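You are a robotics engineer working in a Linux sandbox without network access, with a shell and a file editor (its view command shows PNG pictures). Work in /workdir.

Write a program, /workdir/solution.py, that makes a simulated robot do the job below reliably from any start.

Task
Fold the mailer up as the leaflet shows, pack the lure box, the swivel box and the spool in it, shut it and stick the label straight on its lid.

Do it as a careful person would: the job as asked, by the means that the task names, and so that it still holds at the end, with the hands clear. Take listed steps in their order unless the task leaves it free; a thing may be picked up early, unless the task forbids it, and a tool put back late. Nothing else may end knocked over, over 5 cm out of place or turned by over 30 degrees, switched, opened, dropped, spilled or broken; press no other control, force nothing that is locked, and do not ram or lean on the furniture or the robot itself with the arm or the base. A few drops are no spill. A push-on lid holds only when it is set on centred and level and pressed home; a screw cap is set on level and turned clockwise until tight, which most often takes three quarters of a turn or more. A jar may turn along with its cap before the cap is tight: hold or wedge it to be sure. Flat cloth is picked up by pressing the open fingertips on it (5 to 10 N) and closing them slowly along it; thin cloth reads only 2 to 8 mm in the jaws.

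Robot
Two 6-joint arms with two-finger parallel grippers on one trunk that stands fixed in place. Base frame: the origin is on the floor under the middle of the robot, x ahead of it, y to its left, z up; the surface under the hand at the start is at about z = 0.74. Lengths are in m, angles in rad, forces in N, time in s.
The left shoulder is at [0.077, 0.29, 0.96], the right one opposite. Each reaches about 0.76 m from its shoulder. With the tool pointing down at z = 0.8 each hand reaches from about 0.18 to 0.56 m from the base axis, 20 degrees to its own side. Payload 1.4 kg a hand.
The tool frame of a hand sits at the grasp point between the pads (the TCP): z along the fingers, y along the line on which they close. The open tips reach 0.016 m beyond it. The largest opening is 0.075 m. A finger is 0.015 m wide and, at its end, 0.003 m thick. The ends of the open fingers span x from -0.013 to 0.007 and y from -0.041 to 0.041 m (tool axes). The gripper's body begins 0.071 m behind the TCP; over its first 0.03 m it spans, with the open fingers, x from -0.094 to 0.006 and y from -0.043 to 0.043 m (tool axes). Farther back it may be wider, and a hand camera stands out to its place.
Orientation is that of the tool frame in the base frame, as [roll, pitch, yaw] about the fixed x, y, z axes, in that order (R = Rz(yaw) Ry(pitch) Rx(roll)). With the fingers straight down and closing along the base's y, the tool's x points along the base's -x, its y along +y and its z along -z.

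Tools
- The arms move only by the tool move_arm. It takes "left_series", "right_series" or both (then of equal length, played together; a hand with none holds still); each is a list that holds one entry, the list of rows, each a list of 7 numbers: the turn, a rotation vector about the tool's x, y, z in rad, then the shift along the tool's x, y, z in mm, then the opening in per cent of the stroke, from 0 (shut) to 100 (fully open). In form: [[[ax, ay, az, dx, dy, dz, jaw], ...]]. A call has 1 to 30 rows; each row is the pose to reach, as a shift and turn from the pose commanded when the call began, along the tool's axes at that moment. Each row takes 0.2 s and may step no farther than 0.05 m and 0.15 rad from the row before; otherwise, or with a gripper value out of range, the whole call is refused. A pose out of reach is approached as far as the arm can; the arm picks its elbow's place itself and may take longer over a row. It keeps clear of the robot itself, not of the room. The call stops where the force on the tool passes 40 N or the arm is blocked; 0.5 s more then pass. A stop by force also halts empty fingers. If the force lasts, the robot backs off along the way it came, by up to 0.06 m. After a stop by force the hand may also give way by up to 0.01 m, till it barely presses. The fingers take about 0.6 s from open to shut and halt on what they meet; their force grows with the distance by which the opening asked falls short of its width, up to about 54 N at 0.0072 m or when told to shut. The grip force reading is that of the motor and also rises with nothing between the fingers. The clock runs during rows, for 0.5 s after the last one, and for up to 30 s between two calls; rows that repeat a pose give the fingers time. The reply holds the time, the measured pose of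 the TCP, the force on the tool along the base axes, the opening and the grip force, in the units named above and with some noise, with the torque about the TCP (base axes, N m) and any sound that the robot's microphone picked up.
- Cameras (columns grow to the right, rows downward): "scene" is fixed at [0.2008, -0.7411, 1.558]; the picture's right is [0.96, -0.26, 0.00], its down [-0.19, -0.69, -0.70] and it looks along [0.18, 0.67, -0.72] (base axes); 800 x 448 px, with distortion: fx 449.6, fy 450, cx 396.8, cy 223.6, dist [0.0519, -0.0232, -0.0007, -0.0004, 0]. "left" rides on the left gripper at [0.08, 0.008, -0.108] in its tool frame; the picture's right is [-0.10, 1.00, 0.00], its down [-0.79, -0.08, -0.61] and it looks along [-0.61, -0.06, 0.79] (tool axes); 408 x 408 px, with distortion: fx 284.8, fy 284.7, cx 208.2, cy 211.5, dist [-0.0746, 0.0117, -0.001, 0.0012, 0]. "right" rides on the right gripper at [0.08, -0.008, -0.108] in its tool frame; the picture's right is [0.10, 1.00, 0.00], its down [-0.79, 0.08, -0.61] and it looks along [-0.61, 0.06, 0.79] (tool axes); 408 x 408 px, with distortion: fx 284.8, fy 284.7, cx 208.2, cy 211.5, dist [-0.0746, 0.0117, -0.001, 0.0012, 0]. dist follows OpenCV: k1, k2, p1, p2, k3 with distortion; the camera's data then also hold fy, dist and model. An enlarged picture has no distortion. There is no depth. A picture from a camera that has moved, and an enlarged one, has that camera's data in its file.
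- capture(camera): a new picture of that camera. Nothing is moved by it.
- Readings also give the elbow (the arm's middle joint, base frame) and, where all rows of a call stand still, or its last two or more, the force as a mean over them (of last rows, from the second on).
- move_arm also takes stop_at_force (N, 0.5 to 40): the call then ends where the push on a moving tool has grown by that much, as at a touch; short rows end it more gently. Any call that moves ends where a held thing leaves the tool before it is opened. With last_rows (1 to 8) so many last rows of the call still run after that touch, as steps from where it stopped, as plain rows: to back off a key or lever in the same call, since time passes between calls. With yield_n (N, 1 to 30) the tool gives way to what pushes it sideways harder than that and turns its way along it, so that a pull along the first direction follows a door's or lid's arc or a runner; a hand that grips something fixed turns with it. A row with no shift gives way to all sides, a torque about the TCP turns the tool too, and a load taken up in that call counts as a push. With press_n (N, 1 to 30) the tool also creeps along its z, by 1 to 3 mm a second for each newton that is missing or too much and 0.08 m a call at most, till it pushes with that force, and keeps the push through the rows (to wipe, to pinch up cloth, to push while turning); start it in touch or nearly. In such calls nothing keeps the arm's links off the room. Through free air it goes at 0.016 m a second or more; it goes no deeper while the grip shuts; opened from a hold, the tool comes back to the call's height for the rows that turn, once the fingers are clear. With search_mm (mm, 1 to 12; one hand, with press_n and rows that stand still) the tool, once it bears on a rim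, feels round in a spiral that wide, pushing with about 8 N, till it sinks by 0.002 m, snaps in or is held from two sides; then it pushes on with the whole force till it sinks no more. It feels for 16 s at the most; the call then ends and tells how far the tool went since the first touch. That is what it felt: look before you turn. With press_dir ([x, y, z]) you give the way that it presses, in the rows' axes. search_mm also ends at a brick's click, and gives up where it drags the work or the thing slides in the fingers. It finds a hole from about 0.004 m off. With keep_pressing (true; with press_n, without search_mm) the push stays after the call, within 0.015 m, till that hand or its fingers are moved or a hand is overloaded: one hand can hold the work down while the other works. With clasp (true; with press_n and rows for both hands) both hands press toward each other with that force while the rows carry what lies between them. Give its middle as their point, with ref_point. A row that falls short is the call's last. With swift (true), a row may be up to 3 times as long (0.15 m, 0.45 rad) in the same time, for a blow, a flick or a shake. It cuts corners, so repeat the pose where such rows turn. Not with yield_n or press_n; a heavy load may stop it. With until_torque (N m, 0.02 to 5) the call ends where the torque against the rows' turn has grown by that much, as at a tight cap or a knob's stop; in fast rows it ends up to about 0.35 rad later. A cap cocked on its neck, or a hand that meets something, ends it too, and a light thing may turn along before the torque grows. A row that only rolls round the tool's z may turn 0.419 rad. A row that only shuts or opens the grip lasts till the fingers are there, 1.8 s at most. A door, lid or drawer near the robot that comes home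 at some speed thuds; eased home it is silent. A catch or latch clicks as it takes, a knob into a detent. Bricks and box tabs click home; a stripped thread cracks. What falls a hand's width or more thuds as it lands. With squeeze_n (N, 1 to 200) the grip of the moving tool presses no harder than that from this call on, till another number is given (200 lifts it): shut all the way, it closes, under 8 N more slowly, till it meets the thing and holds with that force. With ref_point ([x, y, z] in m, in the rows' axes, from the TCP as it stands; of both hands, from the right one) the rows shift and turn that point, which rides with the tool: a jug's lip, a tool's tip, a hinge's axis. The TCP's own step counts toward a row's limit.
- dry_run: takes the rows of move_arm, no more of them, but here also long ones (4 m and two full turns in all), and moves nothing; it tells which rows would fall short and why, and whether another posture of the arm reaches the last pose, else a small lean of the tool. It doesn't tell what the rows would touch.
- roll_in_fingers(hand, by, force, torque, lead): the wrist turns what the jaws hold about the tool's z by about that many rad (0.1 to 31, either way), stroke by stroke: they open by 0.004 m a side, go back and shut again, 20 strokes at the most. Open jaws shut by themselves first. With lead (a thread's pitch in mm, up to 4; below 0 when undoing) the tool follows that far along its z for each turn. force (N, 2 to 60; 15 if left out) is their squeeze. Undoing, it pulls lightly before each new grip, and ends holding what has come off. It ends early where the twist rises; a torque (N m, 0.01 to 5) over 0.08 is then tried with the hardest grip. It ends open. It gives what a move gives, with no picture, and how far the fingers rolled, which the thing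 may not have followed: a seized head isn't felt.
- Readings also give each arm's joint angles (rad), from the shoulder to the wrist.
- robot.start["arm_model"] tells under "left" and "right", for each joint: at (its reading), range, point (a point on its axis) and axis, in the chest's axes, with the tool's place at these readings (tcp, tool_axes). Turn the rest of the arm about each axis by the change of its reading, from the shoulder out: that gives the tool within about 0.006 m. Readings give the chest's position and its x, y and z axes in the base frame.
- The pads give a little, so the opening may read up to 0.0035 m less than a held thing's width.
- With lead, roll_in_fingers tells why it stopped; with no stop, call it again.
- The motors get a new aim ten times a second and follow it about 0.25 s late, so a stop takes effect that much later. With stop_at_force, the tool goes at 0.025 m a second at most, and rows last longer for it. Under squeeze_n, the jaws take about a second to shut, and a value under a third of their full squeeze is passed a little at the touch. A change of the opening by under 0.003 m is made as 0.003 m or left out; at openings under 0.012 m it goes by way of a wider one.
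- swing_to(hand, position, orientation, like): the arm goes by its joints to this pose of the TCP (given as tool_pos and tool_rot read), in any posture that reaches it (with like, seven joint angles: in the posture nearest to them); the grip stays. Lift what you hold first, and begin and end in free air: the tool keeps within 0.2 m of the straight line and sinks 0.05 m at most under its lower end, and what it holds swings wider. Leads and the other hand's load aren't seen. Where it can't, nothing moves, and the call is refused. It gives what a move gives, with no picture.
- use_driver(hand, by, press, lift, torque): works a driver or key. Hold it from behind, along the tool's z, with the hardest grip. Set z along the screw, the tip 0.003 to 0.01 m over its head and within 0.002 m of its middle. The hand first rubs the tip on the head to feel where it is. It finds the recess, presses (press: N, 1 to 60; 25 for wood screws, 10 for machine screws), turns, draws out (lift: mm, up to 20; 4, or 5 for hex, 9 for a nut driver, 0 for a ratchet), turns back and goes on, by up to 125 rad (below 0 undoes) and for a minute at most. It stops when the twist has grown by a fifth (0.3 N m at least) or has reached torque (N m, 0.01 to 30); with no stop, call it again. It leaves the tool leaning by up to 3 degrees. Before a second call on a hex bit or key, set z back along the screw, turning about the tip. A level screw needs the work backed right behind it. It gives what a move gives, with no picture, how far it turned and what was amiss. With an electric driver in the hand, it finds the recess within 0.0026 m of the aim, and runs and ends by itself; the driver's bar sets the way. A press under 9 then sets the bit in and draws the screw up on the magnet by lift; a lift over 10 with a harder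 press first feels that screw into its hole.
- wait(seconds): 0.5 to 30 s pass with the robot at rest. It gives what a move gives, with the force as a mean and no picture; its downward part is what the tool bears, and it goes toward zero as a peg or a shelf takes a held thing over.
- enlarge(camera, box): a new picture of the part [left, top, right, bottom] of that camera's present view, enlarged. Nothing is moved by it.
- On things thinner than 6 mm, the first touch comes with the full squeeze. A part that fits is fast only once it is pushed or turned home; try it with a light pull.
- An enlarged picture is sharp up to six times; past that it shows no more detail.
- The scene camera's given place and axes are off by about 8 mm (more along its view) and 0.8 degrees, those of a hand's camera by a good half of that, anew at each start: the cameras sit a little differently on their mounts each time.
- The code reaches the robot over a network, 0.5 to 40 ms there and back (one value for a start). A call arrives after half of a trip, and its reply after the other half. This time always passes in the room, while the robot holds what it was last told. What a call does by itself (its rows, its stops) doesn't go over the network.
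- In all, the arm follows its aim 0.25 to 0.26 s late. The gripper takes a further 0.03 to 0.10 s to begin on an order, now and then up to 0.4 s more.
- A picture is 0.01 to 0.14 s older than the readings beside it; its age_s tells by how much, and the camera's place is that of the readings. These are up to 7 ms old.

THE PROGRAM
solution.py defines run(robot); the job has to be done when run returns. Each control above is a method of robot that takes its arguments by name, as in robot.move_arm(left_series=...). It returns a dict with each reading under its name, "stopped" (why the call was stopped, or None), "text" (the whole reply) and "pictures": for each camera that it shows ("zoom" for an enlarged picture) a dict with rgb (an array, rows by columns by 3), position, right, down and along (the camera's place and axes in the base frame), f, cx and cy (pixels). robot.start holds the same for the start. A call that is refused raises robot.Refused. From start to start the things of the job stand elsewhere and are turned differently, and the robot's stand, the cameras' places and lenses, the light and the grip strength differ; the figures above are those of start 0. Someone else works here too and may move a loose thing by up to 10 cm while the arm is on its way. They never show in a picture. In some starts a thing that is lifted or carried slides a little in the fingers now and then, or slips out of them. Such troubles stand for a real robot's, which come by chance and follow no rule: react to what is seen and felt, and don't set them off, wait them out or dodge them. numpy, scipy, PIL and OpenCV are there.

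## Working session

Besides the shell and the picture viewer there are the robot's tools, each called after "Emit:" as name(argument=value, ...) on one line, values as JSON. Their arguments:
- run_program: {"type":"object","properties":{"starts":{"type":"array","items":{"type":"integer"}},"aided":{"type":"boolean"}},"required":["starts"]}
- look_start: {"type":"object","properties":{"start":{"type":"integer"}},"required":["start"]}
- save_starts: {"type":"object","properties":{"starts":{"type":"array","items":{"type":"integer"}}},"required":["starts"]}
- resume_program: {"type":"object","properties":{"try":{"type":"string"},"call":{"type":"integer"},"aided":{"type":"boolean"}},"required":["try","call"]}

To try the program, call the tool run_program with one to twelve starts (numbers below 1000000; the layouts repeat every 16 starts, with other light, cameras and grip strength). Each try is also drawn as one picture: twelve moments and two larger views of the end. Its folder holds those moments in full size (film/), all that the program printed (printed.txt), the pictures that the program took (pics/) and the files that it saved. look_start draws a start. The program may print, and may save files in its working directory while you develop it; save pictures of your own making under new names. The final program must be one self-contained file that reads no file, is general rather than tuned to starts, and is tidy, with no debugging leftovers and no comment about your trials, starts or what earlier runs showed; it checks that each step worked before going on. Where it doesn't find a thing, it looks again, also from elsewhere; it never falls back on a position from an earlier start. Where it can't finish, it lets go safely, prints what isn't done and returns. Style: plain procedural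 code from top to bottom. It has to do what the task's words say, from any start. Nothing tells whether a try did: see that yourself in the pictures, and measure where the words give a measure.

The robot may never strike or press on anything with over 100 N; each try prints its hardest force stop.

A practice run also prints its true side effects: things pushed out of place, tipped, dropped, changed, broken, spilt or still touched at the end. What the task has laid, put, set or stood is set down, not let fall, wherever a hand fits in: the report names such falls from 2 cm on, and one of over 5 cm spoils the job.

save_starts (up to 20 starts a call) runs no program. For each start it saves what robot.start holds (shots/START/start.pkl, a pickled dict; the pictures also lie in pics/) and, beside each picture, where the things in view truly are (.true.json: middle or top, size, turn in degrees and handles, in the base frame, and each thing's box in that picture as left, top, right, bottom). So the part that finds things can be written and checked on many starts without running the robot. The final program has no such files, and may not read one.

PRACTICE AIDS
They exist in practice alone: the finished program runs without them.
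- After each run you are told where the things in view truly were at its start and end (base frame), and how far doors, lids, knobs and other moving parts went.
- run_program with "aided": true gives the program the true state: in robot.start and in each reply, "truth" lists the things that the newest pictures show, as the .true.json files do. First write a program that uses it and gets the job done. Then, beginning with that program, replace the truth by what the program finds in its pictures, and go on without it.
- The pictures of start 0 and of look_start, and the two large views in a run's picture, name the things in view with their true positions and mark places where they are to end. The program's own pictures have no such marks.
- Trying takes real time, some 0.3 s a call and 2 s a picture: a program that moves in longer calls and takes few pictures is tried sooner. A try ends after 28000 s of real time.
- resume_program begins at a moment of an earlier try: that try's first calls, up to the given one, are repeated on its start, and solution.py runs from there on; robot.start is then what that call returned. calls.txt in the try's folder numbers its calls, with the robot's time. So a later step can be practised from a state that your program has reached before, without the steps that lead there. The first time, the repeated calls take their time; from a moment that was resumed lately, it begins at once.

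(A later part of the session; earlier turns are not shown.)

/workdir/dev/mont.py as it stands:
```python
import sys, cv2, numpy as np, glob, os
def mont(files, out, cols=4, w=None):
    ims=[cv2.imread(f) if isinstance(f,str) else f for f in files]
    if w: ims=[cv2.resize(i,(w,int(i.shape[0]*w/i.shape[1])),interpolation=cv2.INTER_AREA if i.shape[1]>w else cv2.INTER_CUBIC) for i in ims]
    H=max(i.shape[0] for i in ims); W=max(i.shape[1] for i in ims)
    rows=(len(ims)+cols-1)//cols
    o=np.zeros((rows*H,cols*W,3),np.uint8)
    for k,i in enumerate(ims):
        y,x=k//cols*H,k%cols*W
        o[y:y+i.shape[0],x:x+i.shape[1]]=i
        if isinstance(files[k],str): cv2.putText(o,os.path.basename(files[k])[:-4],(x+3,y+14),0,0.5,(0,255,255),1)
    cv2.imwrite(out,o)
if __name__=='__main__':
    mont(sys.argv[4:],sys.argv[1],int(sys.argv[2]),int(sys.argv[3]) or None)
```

```bash
cd /workdir; cat src/50_moves.py src/52_look.py src/40_model.py; cat dev/lg.py; cat dev/dbg.py
```

```text
# ---------------------------------------------------------------- moves in the mailer's frame (mm, degrees, N)
# A move is written for the right hand on the mailer's right side, and mirrored for the left hand.

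EX, EY = np.array([1.0, 0, 0]), np.array([0, 1.0, 0])


def mirror(h, v):
    return np.asarray(v, float) * [-SIDE[h], 1, 1]


def at(h, p, heading, lean, roll=0, tilt=0, finger=0):
    """Like pointing(); tilt leans the fingers on to the left of the heading.
    The point that comes to p lies `finger` mm from the middle, along the line on which they close."""
    s = -SIDE[h]
    heading, lean, tilt, roll = np.radians([90 + s * (heading - 90), lean, s * tilt, s * roll])
    R = turn(2, heading) @ turn(1, -lean) @ turn(0, tilt) @ turn(2, roll) @ np.diag([-1.0, 1, -1])
    return S['box'] @ frame(mirror(h, p) / 1000, R) @ frame([0, -s * finger / 1000, 0])


def on(name, angles, T):
    """A pose on the flat blank, carried along with a panel as that is folded."""
    return S['box'] @ panel(name, angles) @ inv(S['box']) @ T


def along(h, force):
    return mirror(h, force) @ S['box'][:3, :3].T


def miss(h):
    """How far the fingertips are from their aim."""
    return mirror(h, 1000 * (hand(h)[:3, 3] - S['aim'][h][:3, 3]) @ S['box'][:3, :3])


def raised(T, mm):
    return shifted(T, UP * mm / 1000)


def backed(T, mm):
    return T @ frame([0, 0, -mm / 1000])


def ramp(t, *knots):
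    """Straight lines through the knots (t, value, value, ...)."""
    knots = np.array(knots, float)
    return np.squeeze([np.interp(t, knots[:, 0], column) for column in knots[:, 1:].T])


def swing(hinge, out, angle, radius, off=0, inward=UP):
    """A point of a flap that lies along `out` when flat: `radius` from its hinge, `off` to its inner side."""
    c, s = np.cos(np.radians(angle)), np.sin(np.radians(angle))
    return np.asarray(hinge) + (radius * c - off * s) * out + (radius * s + off * c) * inward


def need(done, what='a move was cut short'):
    if not done:
        raise Failed(what)


def go(h, *stops, **options):
    need(move(h, *stops, **options))


def follow(h, poses, forces=None, jaw=None, rest=1, **options):
    need(play({h: list(poses) + [poses[-1]] * rest}, None if jaw is None else {h: jaw},
              None if forces is None else {h: along(h, forces)}, **options))


def travel(h, *stops, jaw=None):
    """Go through free air, from stop to stop."""
    follow(h, [T for A, B in zip((S['aim'][h],) + stops, stops) for T in arc(h, A, B)], jaw=jaw, rest=0)


def aside(h):
    """Out of the other hand's way, above the mailer's flaps."""
    x, y = S['box'][:2, 3]
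    return pointing([x - 0.07, y + 0.26 * SIDE[h], 0.9], -12 * SIDE[h], 5)


def hold(h, T, force=18):
    """Come down with shut fingers and keep pressing."""
    go(h, raised(T, 25), raised(T, 13), raised(T, 8), raised(T, 4), T, jaw=0)
    need(any(move(h, T, push=-share * force * UP, rest=2) for share in (1, 0.8, 0.6)))


def let_go(h, mm=30):
    go(h, S['aim'][h], push=np.zeros(3), rest=1)
    go(h, raised(S['aim'][h], mm))


def stand_aside(h):
    let_go(h, 45)
    travel(h, aside(h))


# ---------------------------------------------------------------- looking

def view(h, target, headings, leans, distance, up=0.3):
    """A picture of the target, from the first of these directions (degrees) that the arm reaches with ease."""
    poses = [view_pose(h, target, heading, lean, 0, distance, up) for heading in headings for lean in leans]
    T = max(poses, key=lambda T: min(reach(h, T), clearance(hand_points(T)).min(), 0.025))
    play({h: arc(h, S['aim'][h], T) + [T]}, {h: 100}, {h: np.zeros(3)})
    S['picture'] = picture(h)
    return S['picture']


def bearing(h, p):
    """The direction (degrees) and the distance in which a point lies from the arm's foot."""
    away = np.asarray(p)[:2] - [0.06, 0.3 * SIDE[h]]
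    return np.degrees(np.arctan2(away[1], away[0])), np.linalg.norm(away)


def seek(h, name, z=TABLE, near=None):
    """Find a thing: first near a pose, then all over this hand's half of the table."""
    if near is not None:
        heading, distance = bearing(h, near[:3, 3])
        for swing_by, away in ((0, 0.27), (-25, 0.36)):
            pic = view(h, near[:3, 3], heading + SIDE[h] * (swing_by + np.array([0, -25, -50])),
                       ramp(distance, (0.45, 0), (0.65, 25)) + np.array([0, 12, -12, 24]), away)
            T = find_best([pic], name, z)
            if T is not None:
                return T
    T = find_best(survey(h), name, z)
    for x, y in product((0.16, 0.32), (0.5, 0.32, 0.14)):
        if T is None:
            p = [S['front edge'] + x, y * SIDE[h], z]
            T = find_best([view(h, p, bearing(h, p)[0] + np.array([0, 20, -20]), (5, 18, 30), 0.36)], name, z)
    need(T is not None, f'the {name} was not found')
    return T


def mailer_solids(M, angles):
    """The panels in the room. While the mailer is tipped up, it lies on its back wall."""
    base = M @ inv(panel('back', angles)) if S['tipped'] else M
    return [put(base @ panel(name, angles), corners) for name, corners in SLABS.items()]


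def fit_mailer(pic, free, doubt, guesses):
    """Set the mailer's place and the free crease angles from a picture, beginning with the best of the guesses.
    False if the picture doesn't match."""
    card = card_in(pic)
    evidence = (2 * card - 1) * (pic['hidden'] == 0)
    spread = np.r_[0.01 * doubt, 0.01 * doubt, 0.05 * doubt, [20] * len(free)]

    def state(v, guess):
        return S['box'] @ flat(*v[:3], 0), {**S['angles'], **guess, **dict(zip(free, v[3:]))}

    def climb(guess):
        v = start = np.r_[0, 0, 0, [{**S['angles'], **guess}.get(name, 0) for name in free]]
        best = -np.inf
        for scale in (2, 1, 1, 1, 0.5, 0.5, 0.5, 0.25, 0.25, 0.12, 0.12):
            for step in np.vstack([0 * spread, np.diag(spread), -np.diag(spread)]) * scale:
                inside = shade(pic, mailer_solids(*state(v + step, guess))) > 0
                score = evidence[inside].sum() - 15 * np.sum(((v + step - start) / spread) ** 2)
                if score > best:
                    v, best = v + step, score
        return best, v, guess

    _, v, guess = max(map(climb, guesses), key=lambda found: found[0])
    v, share = fit_shape(pic, card, lambda v: mailer_solids(*state(v, guess)), v, spread, (7, 4, 3))
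    report_fit(pic, (*free, *(k for k in guess if k not in free)), state(v, guess), share)
    if share > 0.65:
        S['box'], S['angles'] = state(v, guess)
    return share > 0.65


def look(h, *free, doubt=1, guesses=({},)):
    """Look at the mailer from this hand's side, and measure its place and these crease angles."""
    corners = np.vstack(mailer_solids(S['box'], S['angles']))
    target = (corners.min(0) + corners.max(0)) / 2
    lean = ramp(target[2] - TABLE, (0.05, 15), (0.11, 35))
    for turned in ((160, 145, 130), (125, 110, 140), (185, 170, 155)):
        headings = (np.degrees(yaw_of(S['box'])) + 90 if S['angles'] else 0) - SIDE[h] * (np.array(turned) - 90)
        pic = view(h, target, headings, (lean, lean + 10, lean - 12), 0.42)
        if fit_mailer(pic, free, doubt, guesses):
            return [S['angles'][name] for name in free]
        moved = None if S['angles'] else find_blank([pic], np.radians(np.arange(0, 360, 5)))
        if moved is not None:
            S['box'], target = moved, put(moved, [0, 0.08, 0])
        doubt += 1.5
    raise Failed('the mailer does not look as it should')


# ---------------------------------------------------------------- the mailer as hinged panels
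# Sides are -1 (the mailer's left) and 1. A crease is (parent panel, distance from the origin, outward direction).

CREASES = {'front': ('floor', 0.0475, (0, -1, 0)), 'back': ('floor', 0.0475, (0, 1, 0)),
           'lid': ('back', 0.1205, (0, 1, 0)), 'tuck': ('lid', 0.2124, (0, 1, 0))}
for s in (-1, 1):
    CREASES.update({('front ear', s): ('front', 0.0898, (s, 0, 0)), ('back ear', s): ('back', 0.0898, (s, 0, 0)),
                    ('outer', s): ('floor', 0.0932, (s, 0, 0)), ('top', s): (('outer', s), 0.1664, (s, 0, 0)),
                    ('inner', s): (('top', s), 0.1731, (s, 0, 0)), ('wing', s): ('lid', 0.082, (s, 0, 0))})


def slab(*corners):
    return np.array([(x, y, z) for x, y in corners for z in (0, 1000 * CARD)]) / 1000


SLABS = {'floor': block((-93.2, 93.2), (-47.5, 47.5), (0, 3)), 'front': block((-90, 90), (-120.5, -47.5), (0, 3)),
         'back': block((-90, 90), (47.5, 120.5), (0, 3)), 'lid': block((-82.5, 82.5), (120.5, 212.4), (0, 3)),
         'tuck': slab(*[(s * x, y) for s in (-1, 1) for x, y in ((77.4, 212.4), (77.4, 262), (71, 274), (58, 280))])}
for s in (-1, 1):
    EAR = slab((89.8, 51), (133.2, 52), (133.2, 102.5), (108.6, 117.3), (89.8, 118.7)) * [s, 1, 1]
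    SLABS.update({('back ear', s): EAR, ('front ear', s): EAR * [1, -1, 1],
                  ('outer', s): block((93.2 * s, 166.4 * s), (-49, 49), (0, 3)),
                  ('top', s): block((166.4 * s, 173.1 * s), (-44.7, 44.7), (0, 3)),
                  ('inner', s): slab((173.1, -44.7), (244.2, -41.7), (244.2, 41.7), (173.1, 44.7)) * [s, 1, 1],
                  ('wing', s): slab((82, 122), (103, 127.8), (123.4, 139.9), (146, 163), (146, 183.5), (82, 206.3)) * [s, 1, 1]})


def panel(name, angles):
    """The move that takes a panel from the flat blank to its place at these crease angles (degrees)."""
    if name == 'floor':
        return np.eye(4)
    parent, distance, outward = CREASES[name]
    pivot = distance * np.array(outward) + [0, 0, CARD / 2]
    R = cv2.Rodrigues(np.cross(outward, UP) * np.radians(angles.get(name, 0)))[0]
    return panel(parent, angles) @ frame(pivot - R @ pivot, R)
import pickle,sys
exec(open('/workdir/dev/chk.py').read())
def load(run,state):
    global L
    L={e['n']:e for e in pickle.load(open(f'/workdir/runs/{run}/log.pkl','rb'))}
    d=pickle.load(open(f'/workdir/runs/{state}','rb')); S.update(d['S'])
def show(h,ns):
    for n in ns:
        e=L[n]; M=S['box']
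        if h+'_tool_pos' in e['r']:
            S['reply']=e['r']; print(n,e['name'],'at',(inv(M)@hand(h))[:3,3]*1000,'aim',(inv(M)@e['aim'][h])[:3,3]*1000,'w',e['r'][h+'_grip_width'],'F',M[:3,:3].T@e['r'][h+'_contact_force'],end=' ')
        else: print(n,e['name'],end=' ')
        T={t['name']:t for t in e['r'].get('truth',[])}
        print((put(inv(M),T['mailer']['centre'])*1000,T['mailer']['yaw']) if 'mailer' in T else '',' '.join(f"{v}={T['mailer '+k]['now']:.0f}" for k,v in SHORT.items() if 'mailer '+k in T and abs(T['mailer '+k]['now'])>1.5))

# ======================= development only
import signal, pickle, time, os, sys, json, traceback
np.set_printoptions(precision=1, suppress=True, linewidth=170)
LOG=[]; LIMIT=3300
class Spy:
    def __init__(s, robot, n=0): s.r=robot; s.start=robot.start; s.Refused=robot.Refused; s.n=n; s.truth={}; s.eat(robot.start)
    def eat(s,r):
        s.fresh=set()
        for t in r.get('truth',[]): s.truth[t['name']]=t; s.fresh.add(t['name'])
    def __getattr__(s,name):
        def f(**k):
            r=getattr(s.r,name)(**k); s.n+=1; s.eat(r)
            LOG.append(dict(n=s.n,name=name,args={a:b for a,b in k.items() if 'series' not in a},r={a:b for a,b in r.items() if a!='pictures'},order={h:S['order'][h].copy() for h in HANDS},aim={h:S['aim'][h].copy() for h in HANDS},pics=r.get('pictures')))
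            odd=[x for x in r['text'].split('\n') if 'reach' in x or 'sound' in x or 'heard' in x]
            if r.get('stopped') or odd: print('  !',s.n,r.get('stopped'),odd)
            return r
        return f
SHORT={'front wall':'F','back wall':'B','lid':'Lid','tuck flap':'Tuck'}
for a,b in (('left','l'),('right','r')):
    SHORT.update({a+' front ear':b+'fe',a+' back ear':b+'be',a+' outer wall':b+'O',a+' wall top':b+'T',a+' inner wall':b+'I',a+' lid wing':b+'W'})
def true_box():
    m=S['robot'].truth['mailer']; return flat(*m['centre'][:2],np.radians(m['yaw']))
def say(tag):
    R=S['robot']; m=R.truth.get('mailer')
    s=' '.join(f"{v}{'' if 'mailer '+k in R.fresh else '~'}={R.truth['mailer '+k]['now']:.0f}" for k,v in SHORT.items() if 'mailer '+k in R.truth and abs(R.truth['mailer '+k]['now'])>0.7 and v not in S.get('mute',()))
    print(f"[{R.n}] {tag}:",(f"M({m['centre'][0]*1000:.0f},{m['centre'][1]*1000:.0f},{m['centre'][2]*1000:.0f},y{m['yaw']:.0f},t{m['tilt']})" if m else ''),s)
def lag(h): 
    M=S.get('box',np.eye(4)); return (M[:3,:3].T@(hand(h)[:3,3]-S['aim'][h][:3,3])*1000).round(1)
def peek(cam='scene'): return S['robot'].capture(camera=cam)['pictures'][cam]
def snap(name,r=0.17,c=None):
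    if 'sc2' not in S: p=peek(); S['sc2']=dict(p,T=frame(p['position'],np.c_[p['right'],p['down'],p['along']]))
    p=S['sc2']; c=S['box'][:3,3]+[0,0,0.04] if c is None else c; u=project(p,c); w=r*p['f']/np.linalg.norm(c-p['T'][:3,3])
    z=S['robot'].enlarge(camera='scene',box=[int(b) for b in [max(0,u[0]-w*1.5),max(0,u[1]-w*.85),min(799,u[0]+w*1.5),min(447,u[1]+w*.85)]])['pictures']['zoom']
    cv2.imwrite(f"s{S['robot'].n:03d}_{name}.png",z['rgb'][...,::-1]); return z
def mark(name):
    pickle.dump(dict(n=S['robot'].n,truth=S['robot'].truth,S={k:v for k,v in S.items() if k!='robot'}),open(f'state_{name}.pkl','wb')); print('==',name,S['robot'].n,round(S['reply']['time']))
def resume(robot,path):
    d=pickle.load(open(path,'rb')); S.update(d['S']); S['robot']=Spy(robot,d['n']); S['robot'].truth={**d['truth'],**S['robot'].truth}
def guarded(body,seconds):
    def ring(*a): raise TimeoutError('watchdog')
    signal.signal(signal.SIGALRM,ring); signal.alarm(seconds)
    try: body()
    except Exception: traceback.print_exc(file=sys.stdout)
    finally:
        signal.alarm(0); pickle.dump(LOG,open('log.pkl','wb'))
def force(h): return (S['box'][:3,:3].T@S['reply'][h+'_contact_force']).round(1)
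KEYS={'front':'front wall','back':'back wall','lid':'lid','tuck':'tuck flap'}
for s_,n_ in ((-1,'left'),(1,'right')):
    KEYS.update({('front ear',s_):n_+' front ear',('back ear',s_):n_+' back ear',('outer',s_):n_+' outer wall',('top',s_):n_+' wall top',('inner',s_):n_+' inner wall',('wing',s_):n_+' lid wing'})
def true_angles():
    t=S['robot'].truth; return {k:t['mailer '+v]['now'] for k,v in KEYS.items() if 'mailer '+v in t}
def pt(name,p,a): return put(panel(name,a),np.array(p)/1000)*1000
def dry(paths):
    ser={}
    for h,p in paths.items():
        st=TO_TIP@inv(forward(h,S['order'][h])); 
        ser[h+'_series']=[[[*map(float,rotvec(D)),*map(float,1000*D[:3,3]),float(S['jaw'][h])] for D in [st@T@inv(TO_TIP) for T in p]]]
    return S['robot'].r.dry_run(**ser)['text']
def two(p,heading,lean,side,roll,off=(0,0,0)):
    """lean toward heading, then lean by side (deg) toward heading+90"""
    R=turn(2,np.radians(heading))@turn(1,-np.radians(lean))@turn(0,np.radians(side))@turn(2,np.radians(roll))@np.diag([-1.0,1,-1])
    return S['box']@frame(np.array(p)/1000,R)@frame(-np.array(off)/1000)
def both(stops,step=0.02,rest=1,**k):
    paths={h:[] for h in stops}; cur={h:S['aim'][h] for h in stops}
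    for i in range(len(next(iter(stops.values())))):
        n=max(len(line(cur[h],stops[h][i],step)) for h in stops)
        for h in stops:
            A,B=cur[h],stops[h][i]; v,d=rotvec(inv(A)@B),B[:3,3]-A[:3,3]
            paths[h]+=[frame(A[:3,3]+d*j/n,A[:3,:3]@cv2.Rodrigues(v*j/n)[0]) for j in range(1,n+1)]; cur[h]=B
    return play({h:p+p[-1:]*rest for h,p in paths.items()},**k)
def tbox():
    m=S['robot'].truth['mailer']; return shifted(true_box()@frame([0,0.0475*(np.cos(np.radians(m['tilt']))-1),0]),[-0.0015,-0.0035,0])
def rebox(): peek(); S['box']=tbox()
def see(tag,cam='scene',box=False):
    peek(cam); say(tag); a=true_angles()
    if box: S['box']=tbox()
    return a
def rel(h,name):
    T=inv(tbox()@panel(name,true_angles()))@hand(h); print('   tip',h[0],'on',name,T[:3,3]*1000,'z',T[:3,2].round(2)*100,'w',S['reply'][h+'_grip_width'])
def report_fit(pic,free,state,share):
    R=S['robot']
    if not hasattr(R,'n'): return
    M,ang=state; t=true_angles(); out=''
    if 'mailer' in R.truth and 'C' in S:
        d=inv(M)@S['C']@true_flat(); out=f"err({d[0,3]*1000:.0f},{d[1,3]*1000:.0f},{np.degrees(yaw_of(d)):.1f})"
    print(f"  [{R.n}] look {pic['camera'][0]} {share:.2f} M({M[0,3]*1000:.0f},{M[1,3]*1000:.0f},{np.degrees(yaw_of(M)):.0f})",out,' '.join(f"{SHORT[KEYS[k]]}={ang[k]:.0f}/{t.get(k,-99):.0f}" for k in free))
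    im=cv2.resize(pic['rgb'],None,fx=1.5,fy=1.5)[...,::-1].copy()
    for X in mailer_solids(M,ang): cv2.polylines(im,[cv2.convexHull(np.int32(8*(1.5*project(pic,X)+.25)))],True,(255,0,0),1,cv2.LINE_AA,3)
    cv2.imwrite(f'look{R.n:03d}.jpg',im)
    pickle.dump((dict(pic),free,{k:S[k] for k in ('box','angles','tipped')},t),open(f'look{R.n:03d}.pkl','wb'))
def true_flat():
    m=S['robot'].truth['mailer']; return true_box()@frame([0,0.0475*(np.cos(np.radians(m['tilt']))-1)*bool(S.get('tipped')),0])
def draw(name,pic,solids):
    if not hasattr(S['robot'],'n'): return
    im=cv2.resize(pic['rgb'],None,fx=3,fy=3)[...,::-1].copy()
    for X in solids: cv2.polylines(im,[cv2.convexHull(np.int32(8*(3*project(pic,X)+1)))],True,(255,0,0),1,cv2.LINE_AA,3)
    u=np.clip(np.int32(3*project(pic,np.vstack(solids)).mean(0)),200,1020); cv2.imwrite(f"s{S['robot'].n:03d}_{name}.jpg",im[u[1]-200:u[1]+200,u[0]-200:u[0]+200])
def snap2(name,h):
    p=picture(h); cv2.imwrite(f"s{S['robot'].n:03d}_{name}.jpg",p['rgb'][...,::-1])
def stages(robot,first=None,last=None,path=None):
    def cal():
        S['overview']=calibrate()
        if 'mailer' in S['robot'].truth: S['C']=S['box']@inv(true_box())
    def ready(): make_ready(S.pop('overview'))
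    def end():
        retire()
        snap('end'); say('end'); print({k:(v['centre'],v.get('yaw'),v.get('tilt')) for k,v in S['robot'].truth.items() if k in ITEMS+('label','mailer')})
    steps=[('cal',cal),('ready',ready),('fold',fold_up),('pack',pack_items),('wings',fold_wings),('T',prebend_tuck),('shut',shut_lid),('label',stick_label),('end',end)]
    names=[n for n,_ in steps]
    def body():
        resume(robot,path) if path else begin(Spy(robot))
        for n,f in steps[names.index(first or 'cal'):names.index(last or 'end')+1]:
            try: f()
            except Failed as e:
                print('FAILED',n,e,[f'{x.name}:{x.lineno}' for x in traceback.extract_tb(e.__traceback__)[1:]]); snap('fail'); snap2('fail','left'); snap2('fail','right'); say('fail'); retire(); return
            mark(n)
    out=sys.stdout; sys.stdout=open('out.txt','w',buffering=1); t0=time.time()
    try: guarded(body,LIMIT)
    finally: sys.stdout=out
    L=open('out.txt').read().split('\n'); print(round(time.time()-t0),'s;',' | '.join([l for l in L if l.startswith('==')][-1:]+[l[:230] for l in L if 'FAILED' in l or 'Error' in l]))
```

```bash
cd /workdir; cat runs/084_start40/out.txt | cut -c1-220 | tail -32; echo; cat runs/084_start46/out.txt | cut -c1-220 | tail -48; grep -H -A2 -m1 bears runs/084_start*/out.txt | cut -c1-140 | grep -v top
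```

```text
  top [-0.6  2.5 -9.6]
  [99] look l 0.98 M(421,36,-100) err(1,1,-0.5) B=3/3
  bears 10 [2.9 3.  1.8] [ 3.  -0.5 -0.6]
  top [  1.3  -5.5 -12.2]
  [108] look l 0.98 M(422,37,-100) err(2,0,-0.2) B=33/31
== V 108 197
== P 117 216
shift left [422.   36.9] -99.98592639801637 ease 28 28
  [119] look r 0.82 M(421,40,-99) err(3,1,-0.7) B=30/30
[124] back ear top: M(424,30,741,y-100,t0) F=83 B=25 rbe=131
[130] front ear top: M(426,31,741,y-99,t0) F=83 B=25 rfe=164 rbe=66
  [134] look r 0.85 M(423,42,-99) err(3,1,0.4) B=24/25 rbe=70/66 rfe=85/90
shift right [414.  33.] -92.0 ease -2 35
== H1 145 274
  [147] look l 0.97 M(416,32,-93) err(3,1,0.6) B=25/26
[152] back ear top: M(420,22,741,y-93,t0) F=80 B=25 lbe=127 rfe=90 rbe=66
[158] front ear top: M(423,20,741,y-95,t0) F=80 B=25 lfe=166 lbe=64 rfe=90 rbe=66
  [162] look l 0.89 M(419,31,-94) err(3,1,-0.1) B=24/25 lbe=59/64 lfe=90/90
== E2 163 312
[169] scooped: M(421,16,741,y-93,t0) F=89 B=25 lfe=90 lbe~=64 lO=8 lT=6 lI=6 rfe=90 rbe=66
[175] dragged: M(422,18,741,y-94,t0) F=88 B=25 lfe=89 lbe=89 lO=90 lT=70 lI=111 rfe=90 rbe=66
0 [-3.6 -7.8 -2.1]
[178] dragged: M(422,18,741,y-94,t0) F=88 B=25 lfe=89 lbe=89 lO=90 lT=70 lI=110 rfe=90 rbe=66
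0 [-3.5 -7.6 -2.5]
[185] pressed: M(422,18,741,y-94,t0) F=88 B~=25 lfe=89 lbe=89 lO=90 lT=70 lI=109 rfe=90 rbe=66
0 [ 0.7 -0.6 -2.7]
[191] pressed: M(422,18,741,y-94,t0) F=88 B~=25 lfe=89 lbe=89 lO=90 lT=70 lI=108 rfe=90 rbe=66
0 [ 1.3 -2.  -3.5]
[197] pressed: M(422,19,741,y-94,t0) F=88 B~=25 lfe=89 lbe=89 lO=90 lT=70 lI=108 rfe=90 rbe=66
0 [ 1.6 -3.2 -4.9]
FAILED fold a side wall did not click home ['fold_up:1614', 'fold_side:1593', 'lock_side:1554', 'need:924']
[203] fail: M(422,19,741,y-94,t0) F=88 B~=25 lfe=89 lbe=89 lO=90 lT=70 lI=108 rfe=90 rbe=66

[0.7 0.6 0.6] 0.0541
  [343] look r 0.94 M(406,-93,-102) err(2,-3,0.7) B=90/89 rW=92/91
  [349] look r 0.96 M(406,-92,-102) err(4,-3,0.4) 
shift right [405.6 -92. ] -102.01839321450385 ease 55 55
  [356] look l 0.91 M(404,-94,-101) err(2,0,-0.4) B=91/89
[362] wing: M(415,-85,742,y-100,t0) F=90 B~=89 Lid~=3 Tuck~=-1 lfe~=89 lbe=89 lO=90 lT=82 lI~=97 lW=88 rfe=89 rbe~=89 rO=90 rT=79 rI=100 rW=91
[ 1.   0.4 -0.8] 0.0543
[365] wing: M(415,-85,742,y-100,t0) F=90 B~=89 Lid~=3 Tuck~=-1 lfe~=89 lbe=89 lO=90 lT=82 lI~=98 lW=90 rfe=89 rbe~=89 rO=90 rT=79 rI=101 rW=91
[ 0.4  0.2 -1.7] 0.0536
  [367] look l 0.91 M(404,-95,-101) err(1,0,-0.2) B=91/90 lW=92/90
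== W 368 732
shift right [414. -53.] -82.0 ease -34 19
== wings 374 744
  [376] look r 0.96 M(420,-53,-84) err(1,-4,0.7) Lid=1/2
[380] held: M(426,-43,742,y-82,t0) F=90 B=90 Lid=2 Tuck=-1 lfe~=89 lbe~=89 lO~=90 lT~=82 lI~=98 lW=90 rfe~=89 rbe=89 rO=90 rT=83 rI=96 rW=91
[ 0.1 -2.9 -4.5]
  [382] look l 0.92 M(416,-53,-84) err(1,0,-0.1) Lid=1/2 Tuck=1/-1
[386] pinched: M(426,-43,741,y-82,t0) F=90 B=90 Lid=1 lfe~=89 lbe~=89 lO~=90 lT~=82 lI~=98 lW=90 rfe=89 rbe~=89 rO=90 rT=88 rI=91 rW=91
[0.3 0.3 0.8] 0.0023
[388] tuck: M(426,-44,742,y-82,t0) F=90 B~=90 Lid=6 Tuck=78 lfe~=89 lbe~=89 lO~=90 lT=82 lI~=98 lW=90 rfe=90 rbe~=89 rO=90 rT=90 rI=89 rW=91
76 [1.5 0.7 0.9]
  [395] look l 0.94 M(417,-53,-84) err(2,-0,0.3) Lid=5/4 Tuck=37/39
== T 398 783
  [400] look l 0.97 M(418,-55,-84) err(1,-1,0.2) Lid=4/4 Tuck=37/39
[405] in: M(427,-45,741,y-82,t0) F=90 B=91 Lid=50 Tuck=131 lfe~=89 lbe=89 lO=90 lT=82 lI=98 lW=90 rfe~=89 rbe~=89 rO~=90 rT~=91 rI~=89 rW=91
[3.9 3.1 4. ] 0.0435
[407] pulled: M(427,-45,741,y-82,t0) F=90 B=91 Lid=60 Tuck=128 lfe~=89 lbe=89 lO=90 lT=82 lI=98 lW=90 rfe~=89 rbe~=89 rO~=90 rT~=91 rI~=89 rW=91
1.213475531227587 [ 4.4 -0.6 -1.2]
[409] pulled: M(427,-45,741,y-82,t0) F=90 B=91 Lid=64 Tuck=126 lfe~=89 lbe=89 lO=90 lT=82 lI=98 lW=90 rfe~=89 rbe~=89 rO~=90 rT~=91 rI~=89 rW=91
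1.7592116964589097 [ 4.5 -2.5 -4.1]
[411] down: M(429,-44,741,y-82,t0) F=89 B=91 Lid=92 Tuck=88 lfe~=89 lbe=89 lO=90 lT=81 lI=98 lW=90 rfe~=89 rbe~=89 rO~=90 rT~=91 rI~=89 rW=91
[ 3.9  5.5 -2.6]
  [415] look l 1.00 M(420,-55,-84) err(0,-1,0.2) Lid=130/91 Tuck=90/88
== shut 415 810
  ! 431 None ['every row is in reach']
  label (12, 35) 4.5 0.0002 [-1.3 -0.6  0.1]
  twisted [ 0.5  0.6 -0.1]
== L 441 850
  [445] look l 0.88 M(418,-56,-84) err(-0,1,0.2) 
  held label [-9.2 -7.2] [ 2.1 60.2 17.3] 0.87
  laid [-0.4  1.   3.4]
== D 448 864
  [469] look l 0.94 M(340,-92,-77) err(-1,-1,0.2) 
  label at (array([30.7,  4.8, 75. ]), np.float64(2.3983656735650736))
== label 469 912
[476] end: M(350,-82,741,y-75,t0) F=89 B=91 Lid=73 Tuck=104 lfe=89 lbe~=89 lO~=90 lT=81 lI=99 lW=90 rfe=89 rbe~=89 rO=90 rT=89 rI=90 rW=91
{'mailer': ([0.35, -0.082, 0.741], -75.0, 0), 'lure box': ([0.364, -0.074, 0.768], 111.0, 1), 'swivel box': ([0.356, -0.042, 0.751], 15.0, 0), 'spool': ([0.366, -0.11, 0.751], 45.0, 0), 'label': ([0.361, -0.098, 0.828], 
== end 476 923
runs/084_start32/out.txt:  bears 2 [ 2.3 -1.5  0.5] [-1.5  0.2 -0.9]
runs/084_start32/out.txt-  [101] look l 0.97 M(445,76,-98) err(-1,-1,0.3) B=3/3
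--
runs/084_start33/out.txt:  bears 2 [-0.8  4.5  0.9] [ 4.3 -1.4 -1.9]
runs/084_start33/out.txt-  [124] look l 0.92 M(406,-29,-109) err(1,2,-1.0) B=-0/0
--
runs/084_start34/out.txt:  bears 2 [0.6 2.9 1.3] [ 2.9  0.1 -3.6]
runs/084_start34/out.txt-  [105] look l 0.88 M(454,102,-90) err(-1,3,-0.7) B=-2/0
--
runs/084_start35/out.txt:  bears 2 [0.2 1.3 1.4] [ 1.3 -0.3 -2.6]
runs/084_start35/out.txt-  [130] look l 0.77 M(413,64,-103) err(-4,7,-0.7) B=0/0
--
runs/084_start36/out.txt:  bears -5 [-10.   37.2   1.8] [37.1 -1.4  9. ]
runs/084_start36/out.txt-  [103] look l 0.98 M(447,68,-92) err(-0,0,0.1) B=0/-0
--
runs/084_start38/out.txt:  bears 2 [2.3 2.  1.2] [ 2.  -0.2 -0.6]
runs/084_start38/out.txt-  [103] look l 0.97 M(474,49,-96) err(1,-1,0.3) B=2/2
--
runs/084_start39/out.txt:  bears -5 [-5.6 37.   2.2] [36.4 -6.5  9.1]
runs/084_start39/out.txt-  [131] look l 0.97 M(460,-21,-100) err(-2,0,0.1) B=0/-0
--
runs/084_start40/out.txt:  bears 2 [-0.6  4.4  2.1] [ 4.3 -0.7 -1.1]
runs/084_start40/out.txt-  [99] look l 0.98 M(421,36,-100) err(1,1,-0.5) B=3/3
--
runs/084_start42/out.txt:  bears 16 [1.2 1.7 1.7] [ 1.6 -0.2  0.4]
runs/084_start42/out.txt-  [99] look l 0.97 M(461,-38,-98) err(-1,0,-0.0) B=0/0
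--
runs/084_start43/out.txt:  bears -5 [-7.8 42.3  4.8] [41.8 -6.3  8.3]
runs/084_start43/out.txt-  [123] look l 0.97 M(469,72,-98) err(-2,1,-0.8) B=0/-0
--
runs/084_start44/out.txt:  bears -5 [-9.1 40.9  3.3] [40.6 -5.   8.4]
runs/084_start44/out.txt-  [116] look l 0.97 M(450,78,-97) err(2,4,-0.0) B=-1/0
--
runs/084_start46/out.txt:  bears 2 [ 1.5 -0.4  0.4] [-0.4  0.1 -1. ]
runs/084_start46/out.txt-  [109] look l 0.95 M(453,1,-101) err(1,-0,0.2) B=3/3
```

```bash
cd /workdir; cat src/70_shut.py; cat src/80_main.py
```

```text
# ---------------------------------------------------------------- shutting the mailer

# Folding a wing: the front fingertip's place (x, y) and the opening, from row to row.
WING = [(0, 126, 60, 0), (3, 126, 48, 0), (6, 123, 32, 0), (9, 114, 17, 17), (12, 100, 6, 45), (15, 85, 2, 52),
        (18, 70, 4, 48), (21, 56, 12, 39), (24, 46, 22, 28), (27, 39, 31, 19), (29, 37, 34, 16)]


def on_wing(h, x, y, width):
    return at(h, [x, y + width / 2, 120], 180, 62)


def fold_wing(h):
    """Sweep the wing round and squeeze it flat against the lid, so that it springs back to a right angle."""
    T = on_wing(h, 126, 64, 0)
    travel(h, shifted(T, along(h, [0.05, 0, 0.01])), jaw=0)
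    go(h, T)
    for first in (0, 12):
        rows = np.r_[first:30, 29, 29, 27:11:-2]
        path = [ramp(t, *WING) for t in rows]
        forces = [swing(0, EX, np.degrees(np.arctan2(50 - y, x - 82)), 0, ramp(t, (2, 0), (5, 3), (19, 3), (26, 0)), -EY)
                  for t, (x, y, _) in zip(range(first, 30), path)]
        follow(h, [on_wing(h, *p) for p in path], forces + [np.zeros(3)], [p[2] / 0.75 for p in path], rest=0)
        go(h, on_wing(h, 112, 0, 54), jaw=72)
        see('wing', h); print(miss(h), S['reply'][h+'_grip_width'])


def tuck_pinch(h, angle):
    return on('tuck', {'back': 90, 'lid': angle / 12, 'tuck': angle}, at(h, [45, 246, 1.5], 225, 90, -90))


def on_side_wall():
    return at('right', [89, -30, 78], 120, 55, -90)


def bend_tuck(h):
    """Pinch the tuck flap and bend it forward."""
    T = tuck_pinch(h, 0)
    travel(h, backed(T, 65), jaw=50)
    go(h, T, rest=1)
    go(h, T, jaw=0, rest=3)
    see('pinched', h); print(miss(h), S['reply'][h+'_grip_width'])
    top = max(t for t in range(60, 84, 2) if t == 60 or room(h, tuck_pinch(h, t)) > 0.06)
    follow(h, [tuck_pinch(h, t) for t in np.linspace(0, top, 17)], np.linspace([0, 0, 0], [0, 1.5, 0], 4))
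    see('tuck', h); snap('tuck'); print(top, miss(h))
    follow(h, [tuck_pinch(h, t) for t in np.linspace(top, 42, 6)], [0, 0, 0])
    go(h, S['aim'][h], jaw=40, rest=3)
    go(h, backed(S['aim'][h], 70))


def astride(h, lid, tuck, lean):
    """The pose and the opening (mm) with the near fingertip on the tuck flap and the far one on or behind the lid."""
    angles = {'back': 90, 'lid': lid, 'tuck': tuck}
    near = 1000 * put(panel('tuck', angles), [0.015, 0.2124 + ramp(lid, (20, 0.044), (55, 0.04)), -0.001])
    face, across = panel('lid', angles), swing(0, EY, lean, 1)
    width = max((1000 * face[:3, 3] - near) @ face[:3, 2] / (across @ face[:3, 2]), ramp(tuck, (75, 70), (112, 35)))
    return at(h, near + across * width / 2, 90, lean, 90, 25), width


def on_lid(h, lid, lean, width, radius):
    """The pose with the far fingertip on the lid, `radius` from its hinge."""
    spot = 1000 * put(panel('lid', {'back': 90, 'lid': lid}), [0.015, 0.1205 + radius / 1000, -0.001])
    return at(h, spot - swing(0, EY, lean, width / 2), 90, lean, 90, 25)


def tuck_in(h, lid, tuck):
    """Curl the tuck flap under the lid, lower it behind the front wall, and push the lid down after it."""
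    held = min(lid, 36)
    knots = [(0, lid, tuck - 8, 10, 0, 0), (2, lid + 1, tuck, 10, 0, 0), (6, max(lid, 8), max(tuck + 8, 55), 10, 0.6, 3),
             (10, max(lid - 6, 7), max(tuck + 18, 75), 10, 2.4, 6), (15, max(held, 7), 100, 10, 2.4, 5.5),
             (19, max(held, 10), 121, 12, 1.2, 4.7), (25, 40, 124, 19, 0.1, 4.8), (30, 62, 124, 26, -0.2, 5.5)]
    path = [ramp(t, *knots) for t in range(31)]
    poses, widths = zip(*[astride(h, *p[:3]) for p in path])
    travel(h, raised(poses[0], 40), jaw=widths[0] / 0.75)
    go(h, poses[0])
    follow(h, poses, [[0, p[3], -p[4]] for p in path], np.array(widths) / 0.75, rest=0)
    see('in'); print(miss(h), S['reply'][h+'_grip_width'])
    pull = 0.2
    for _ in range(3):
        if miss(h)[1] > -2:
            pull = min(pull + min((miss(h)[1] + 5) / 8, 1.3), 3.2)
            follow(h, poses[-1:] * 3, [0, -pull, -5.5])
            see('pulled'); print(pull, miss(h))
    # The near finger stays on the tuck flap till the lid is so level that the far one no longer slides down it.
    knots = [(0, 62, 26, widths[-1], pull, 5.5), (4, 72, 12, 44, pull, 9), (6, 74, 10, 44, pull, 9), (10, 84, 0, 47, 0.5 + pull / 2, 10),
             (12, 84, 0, 48, 0.5 + pull / 2, 10), (15, 88, 0, 75, pull / 2, 11), (17, 93, 4, 75, 0, 12)]
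    path = [ramp(t, *knots) for t in range(1, 20)]
    follow(h, [on_lid(h, *p[:3], 48) for p in path], [[0, -p[3], -p[4]] for p in path], [p[2] / 0.75 for p in path], rest=0)
    see('down'); print(miss(h))
    let_go(h, 50)


def press_lid(h):
    angles = np.arange(53, 94, 4)
    travel(h, raised(on_lid(h, 50, 16, 75, 62), 40), jaw=100)
    go(h, on_lid(h, 50, 16, 75, 62), step=0.012)
    follow(h, [on_lid(h, a, 16, 75, 62) for a in angles], [-ramp(a, (53, 2), (62, 7), (92, 12)) * UP for a in angles], 100, rest=2)
    see('down'); snap('down'); print(miss(h))
    let_go(h, 50)


def shutting_poses():
    h = 'left'
    poses = [backed(tuck_pinch(h, 0), 65), tuck_pinch(h, 0), tuck_pinch(h, 75), raised(astride(h, 6, 25, 10)[0], 40),
             astride(h, 10, 120, 12)[0], on_lid(h, 92, 8, 75, 46)]
    T = label_pinch(S['box'] @ LABEL_SPOT, 14, 40)
    return [(h, P, 80) for P in poses] + [('right', P, 20) for P in (T, raised(T, 80), backed(T, 40), on_side_wall())]


def fold_wings():
    for h, holder, pinch in (('right', 'left', DEEP), ('left', 'right', SHALLOW)):
        wing = ('wing', -SIDE[h])
        look(holder, doubt=1.5)
        take_front_wall(holder, 90, 0, pinch)
        turn_front_wall(holder, 90)
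        shift_mailer(holder, [(h, on_wing(h, *p), 50) for p in ((176, 64, 0), (100, 6, 45), (37, 34, 16), (70, 4, 48))]
                     + [(h, fork(h, 90, 0, 96, -21, 55), 55)], (-96, -84, -72))
        look(h, 'back')
        for _ in range(3):
            fold_wing(h)
            look(h, 'back', guesses=({wing: 92}, {wing: 10}))
            if S['angles'][wing] == 92:
                break
        else:
            raise Failed('a wing does not stay folded')
        travel(h, aside(h))
        if holder == 'right':
            mark('W')
            shift_mailer(holder, shutting_poses(), (-80, -68, -56))
        release_front_wall(holder)


def prebend_tuck():
    """One hand holds the mailer down while the other gives the tuck flap its first bend."""
    S['angles'].update(back=90, lid=2, tuck=0)
    look('right', 'lid', doubt=1.5)
    travel('right', raised(backed(on_side_wall(), 30), 25), jaw=0)
    hold('right', on_side_wall(), 12)
    see('held'); print(miss('right'))
    for _ in range(3):
        look('left', 'lid', 'tuck')
        if S['angles']['tuck'] > 22:
            stand_aside('right')
            return
        bend_tuck('left')
        S['angles'].update(lid=6, tuck=33)
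    raise Failed('the tuck flap does not stay bent')


def shut_lid():
    h = 'left'
    states = [dict(lid=lid, tuck=tuck) for lid, tuck in ((6, 35), (25, 70), (50, 56), (55, 110), (72, 98), (90, 90))]
    for _ in range(4):
        lid, tuck = look(h, 'lid', 'tuck', doubt=1.5, guesses=states)
        if lid > 84:
            S['angles'].update(lid=90, tuck=90)
            return
        if lid > 44 and lid + tuck > 145:
            press_lid(h)
        else:
            need(lid < 42, 'the tuck flap lies outside the front wall')
            tuck_in(h, lid, tuck)
    raise Failed('the lid is not shut')


# ---------------------------------------------------------------- the job

def pack_items():
    for name in ITEMS:
        pack(name)
    travel('left', aside('left'))


def retire():
    """Stop pressing, open the fingers, and draw both hands back."""
    for h in HANDS:
        move(h, S['aim'][h], push=np.zeros(3), rest=1)
    for h in HANDS:
        grip(h, max(S['jaw'][h], 45), squeeze_n=200)
        if S['aim'][h][2, 3] < TABLE + 0.15:
            move(h, raised(backed(S['aim'][h], 55), 30))
        play({h: arc(h, S['aim'][h], parked(h))})


def run(robot):
    steps = [('find the things and make room', lambda: make_ready(calibrate())), ('fold the mailer up', fold_up),
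             ('pack the lure box, the swivel box and the spool', pack_items), ("fold the lid's wings", fold_wings),
             ('bend the tuck flap', prebend_tuck), ('shut the lid', shut_lid), ('stick the label on', stick_label)]
    begin(robot)
    for done, (name, step) in enumerate(steps):
        try:
            step()
        except (Failed, robot.Refused) as cause:
            print(f'Gave up: {cause}. Not done: ' + '; '.join(name for name, _ in steps[done:]) + '.')
            break
    try:
        retire()
    except robot.Refused as cause:
        print(f'The hands could not be drawn back: {cause}')
```

```bash
cd /workdir; /usr/bin/env python3 dev/mont.py v/a.jpg 3 520 runs/084_start34/look216.jpg runs/084_start34/look231.jpg runs/084_start34/s243_fail.png runs/084_start40/look162.jpg runs/084_start40/s201_fail.png runs/084_start40/s202_fail.jpg
```

```text
(no output)
```

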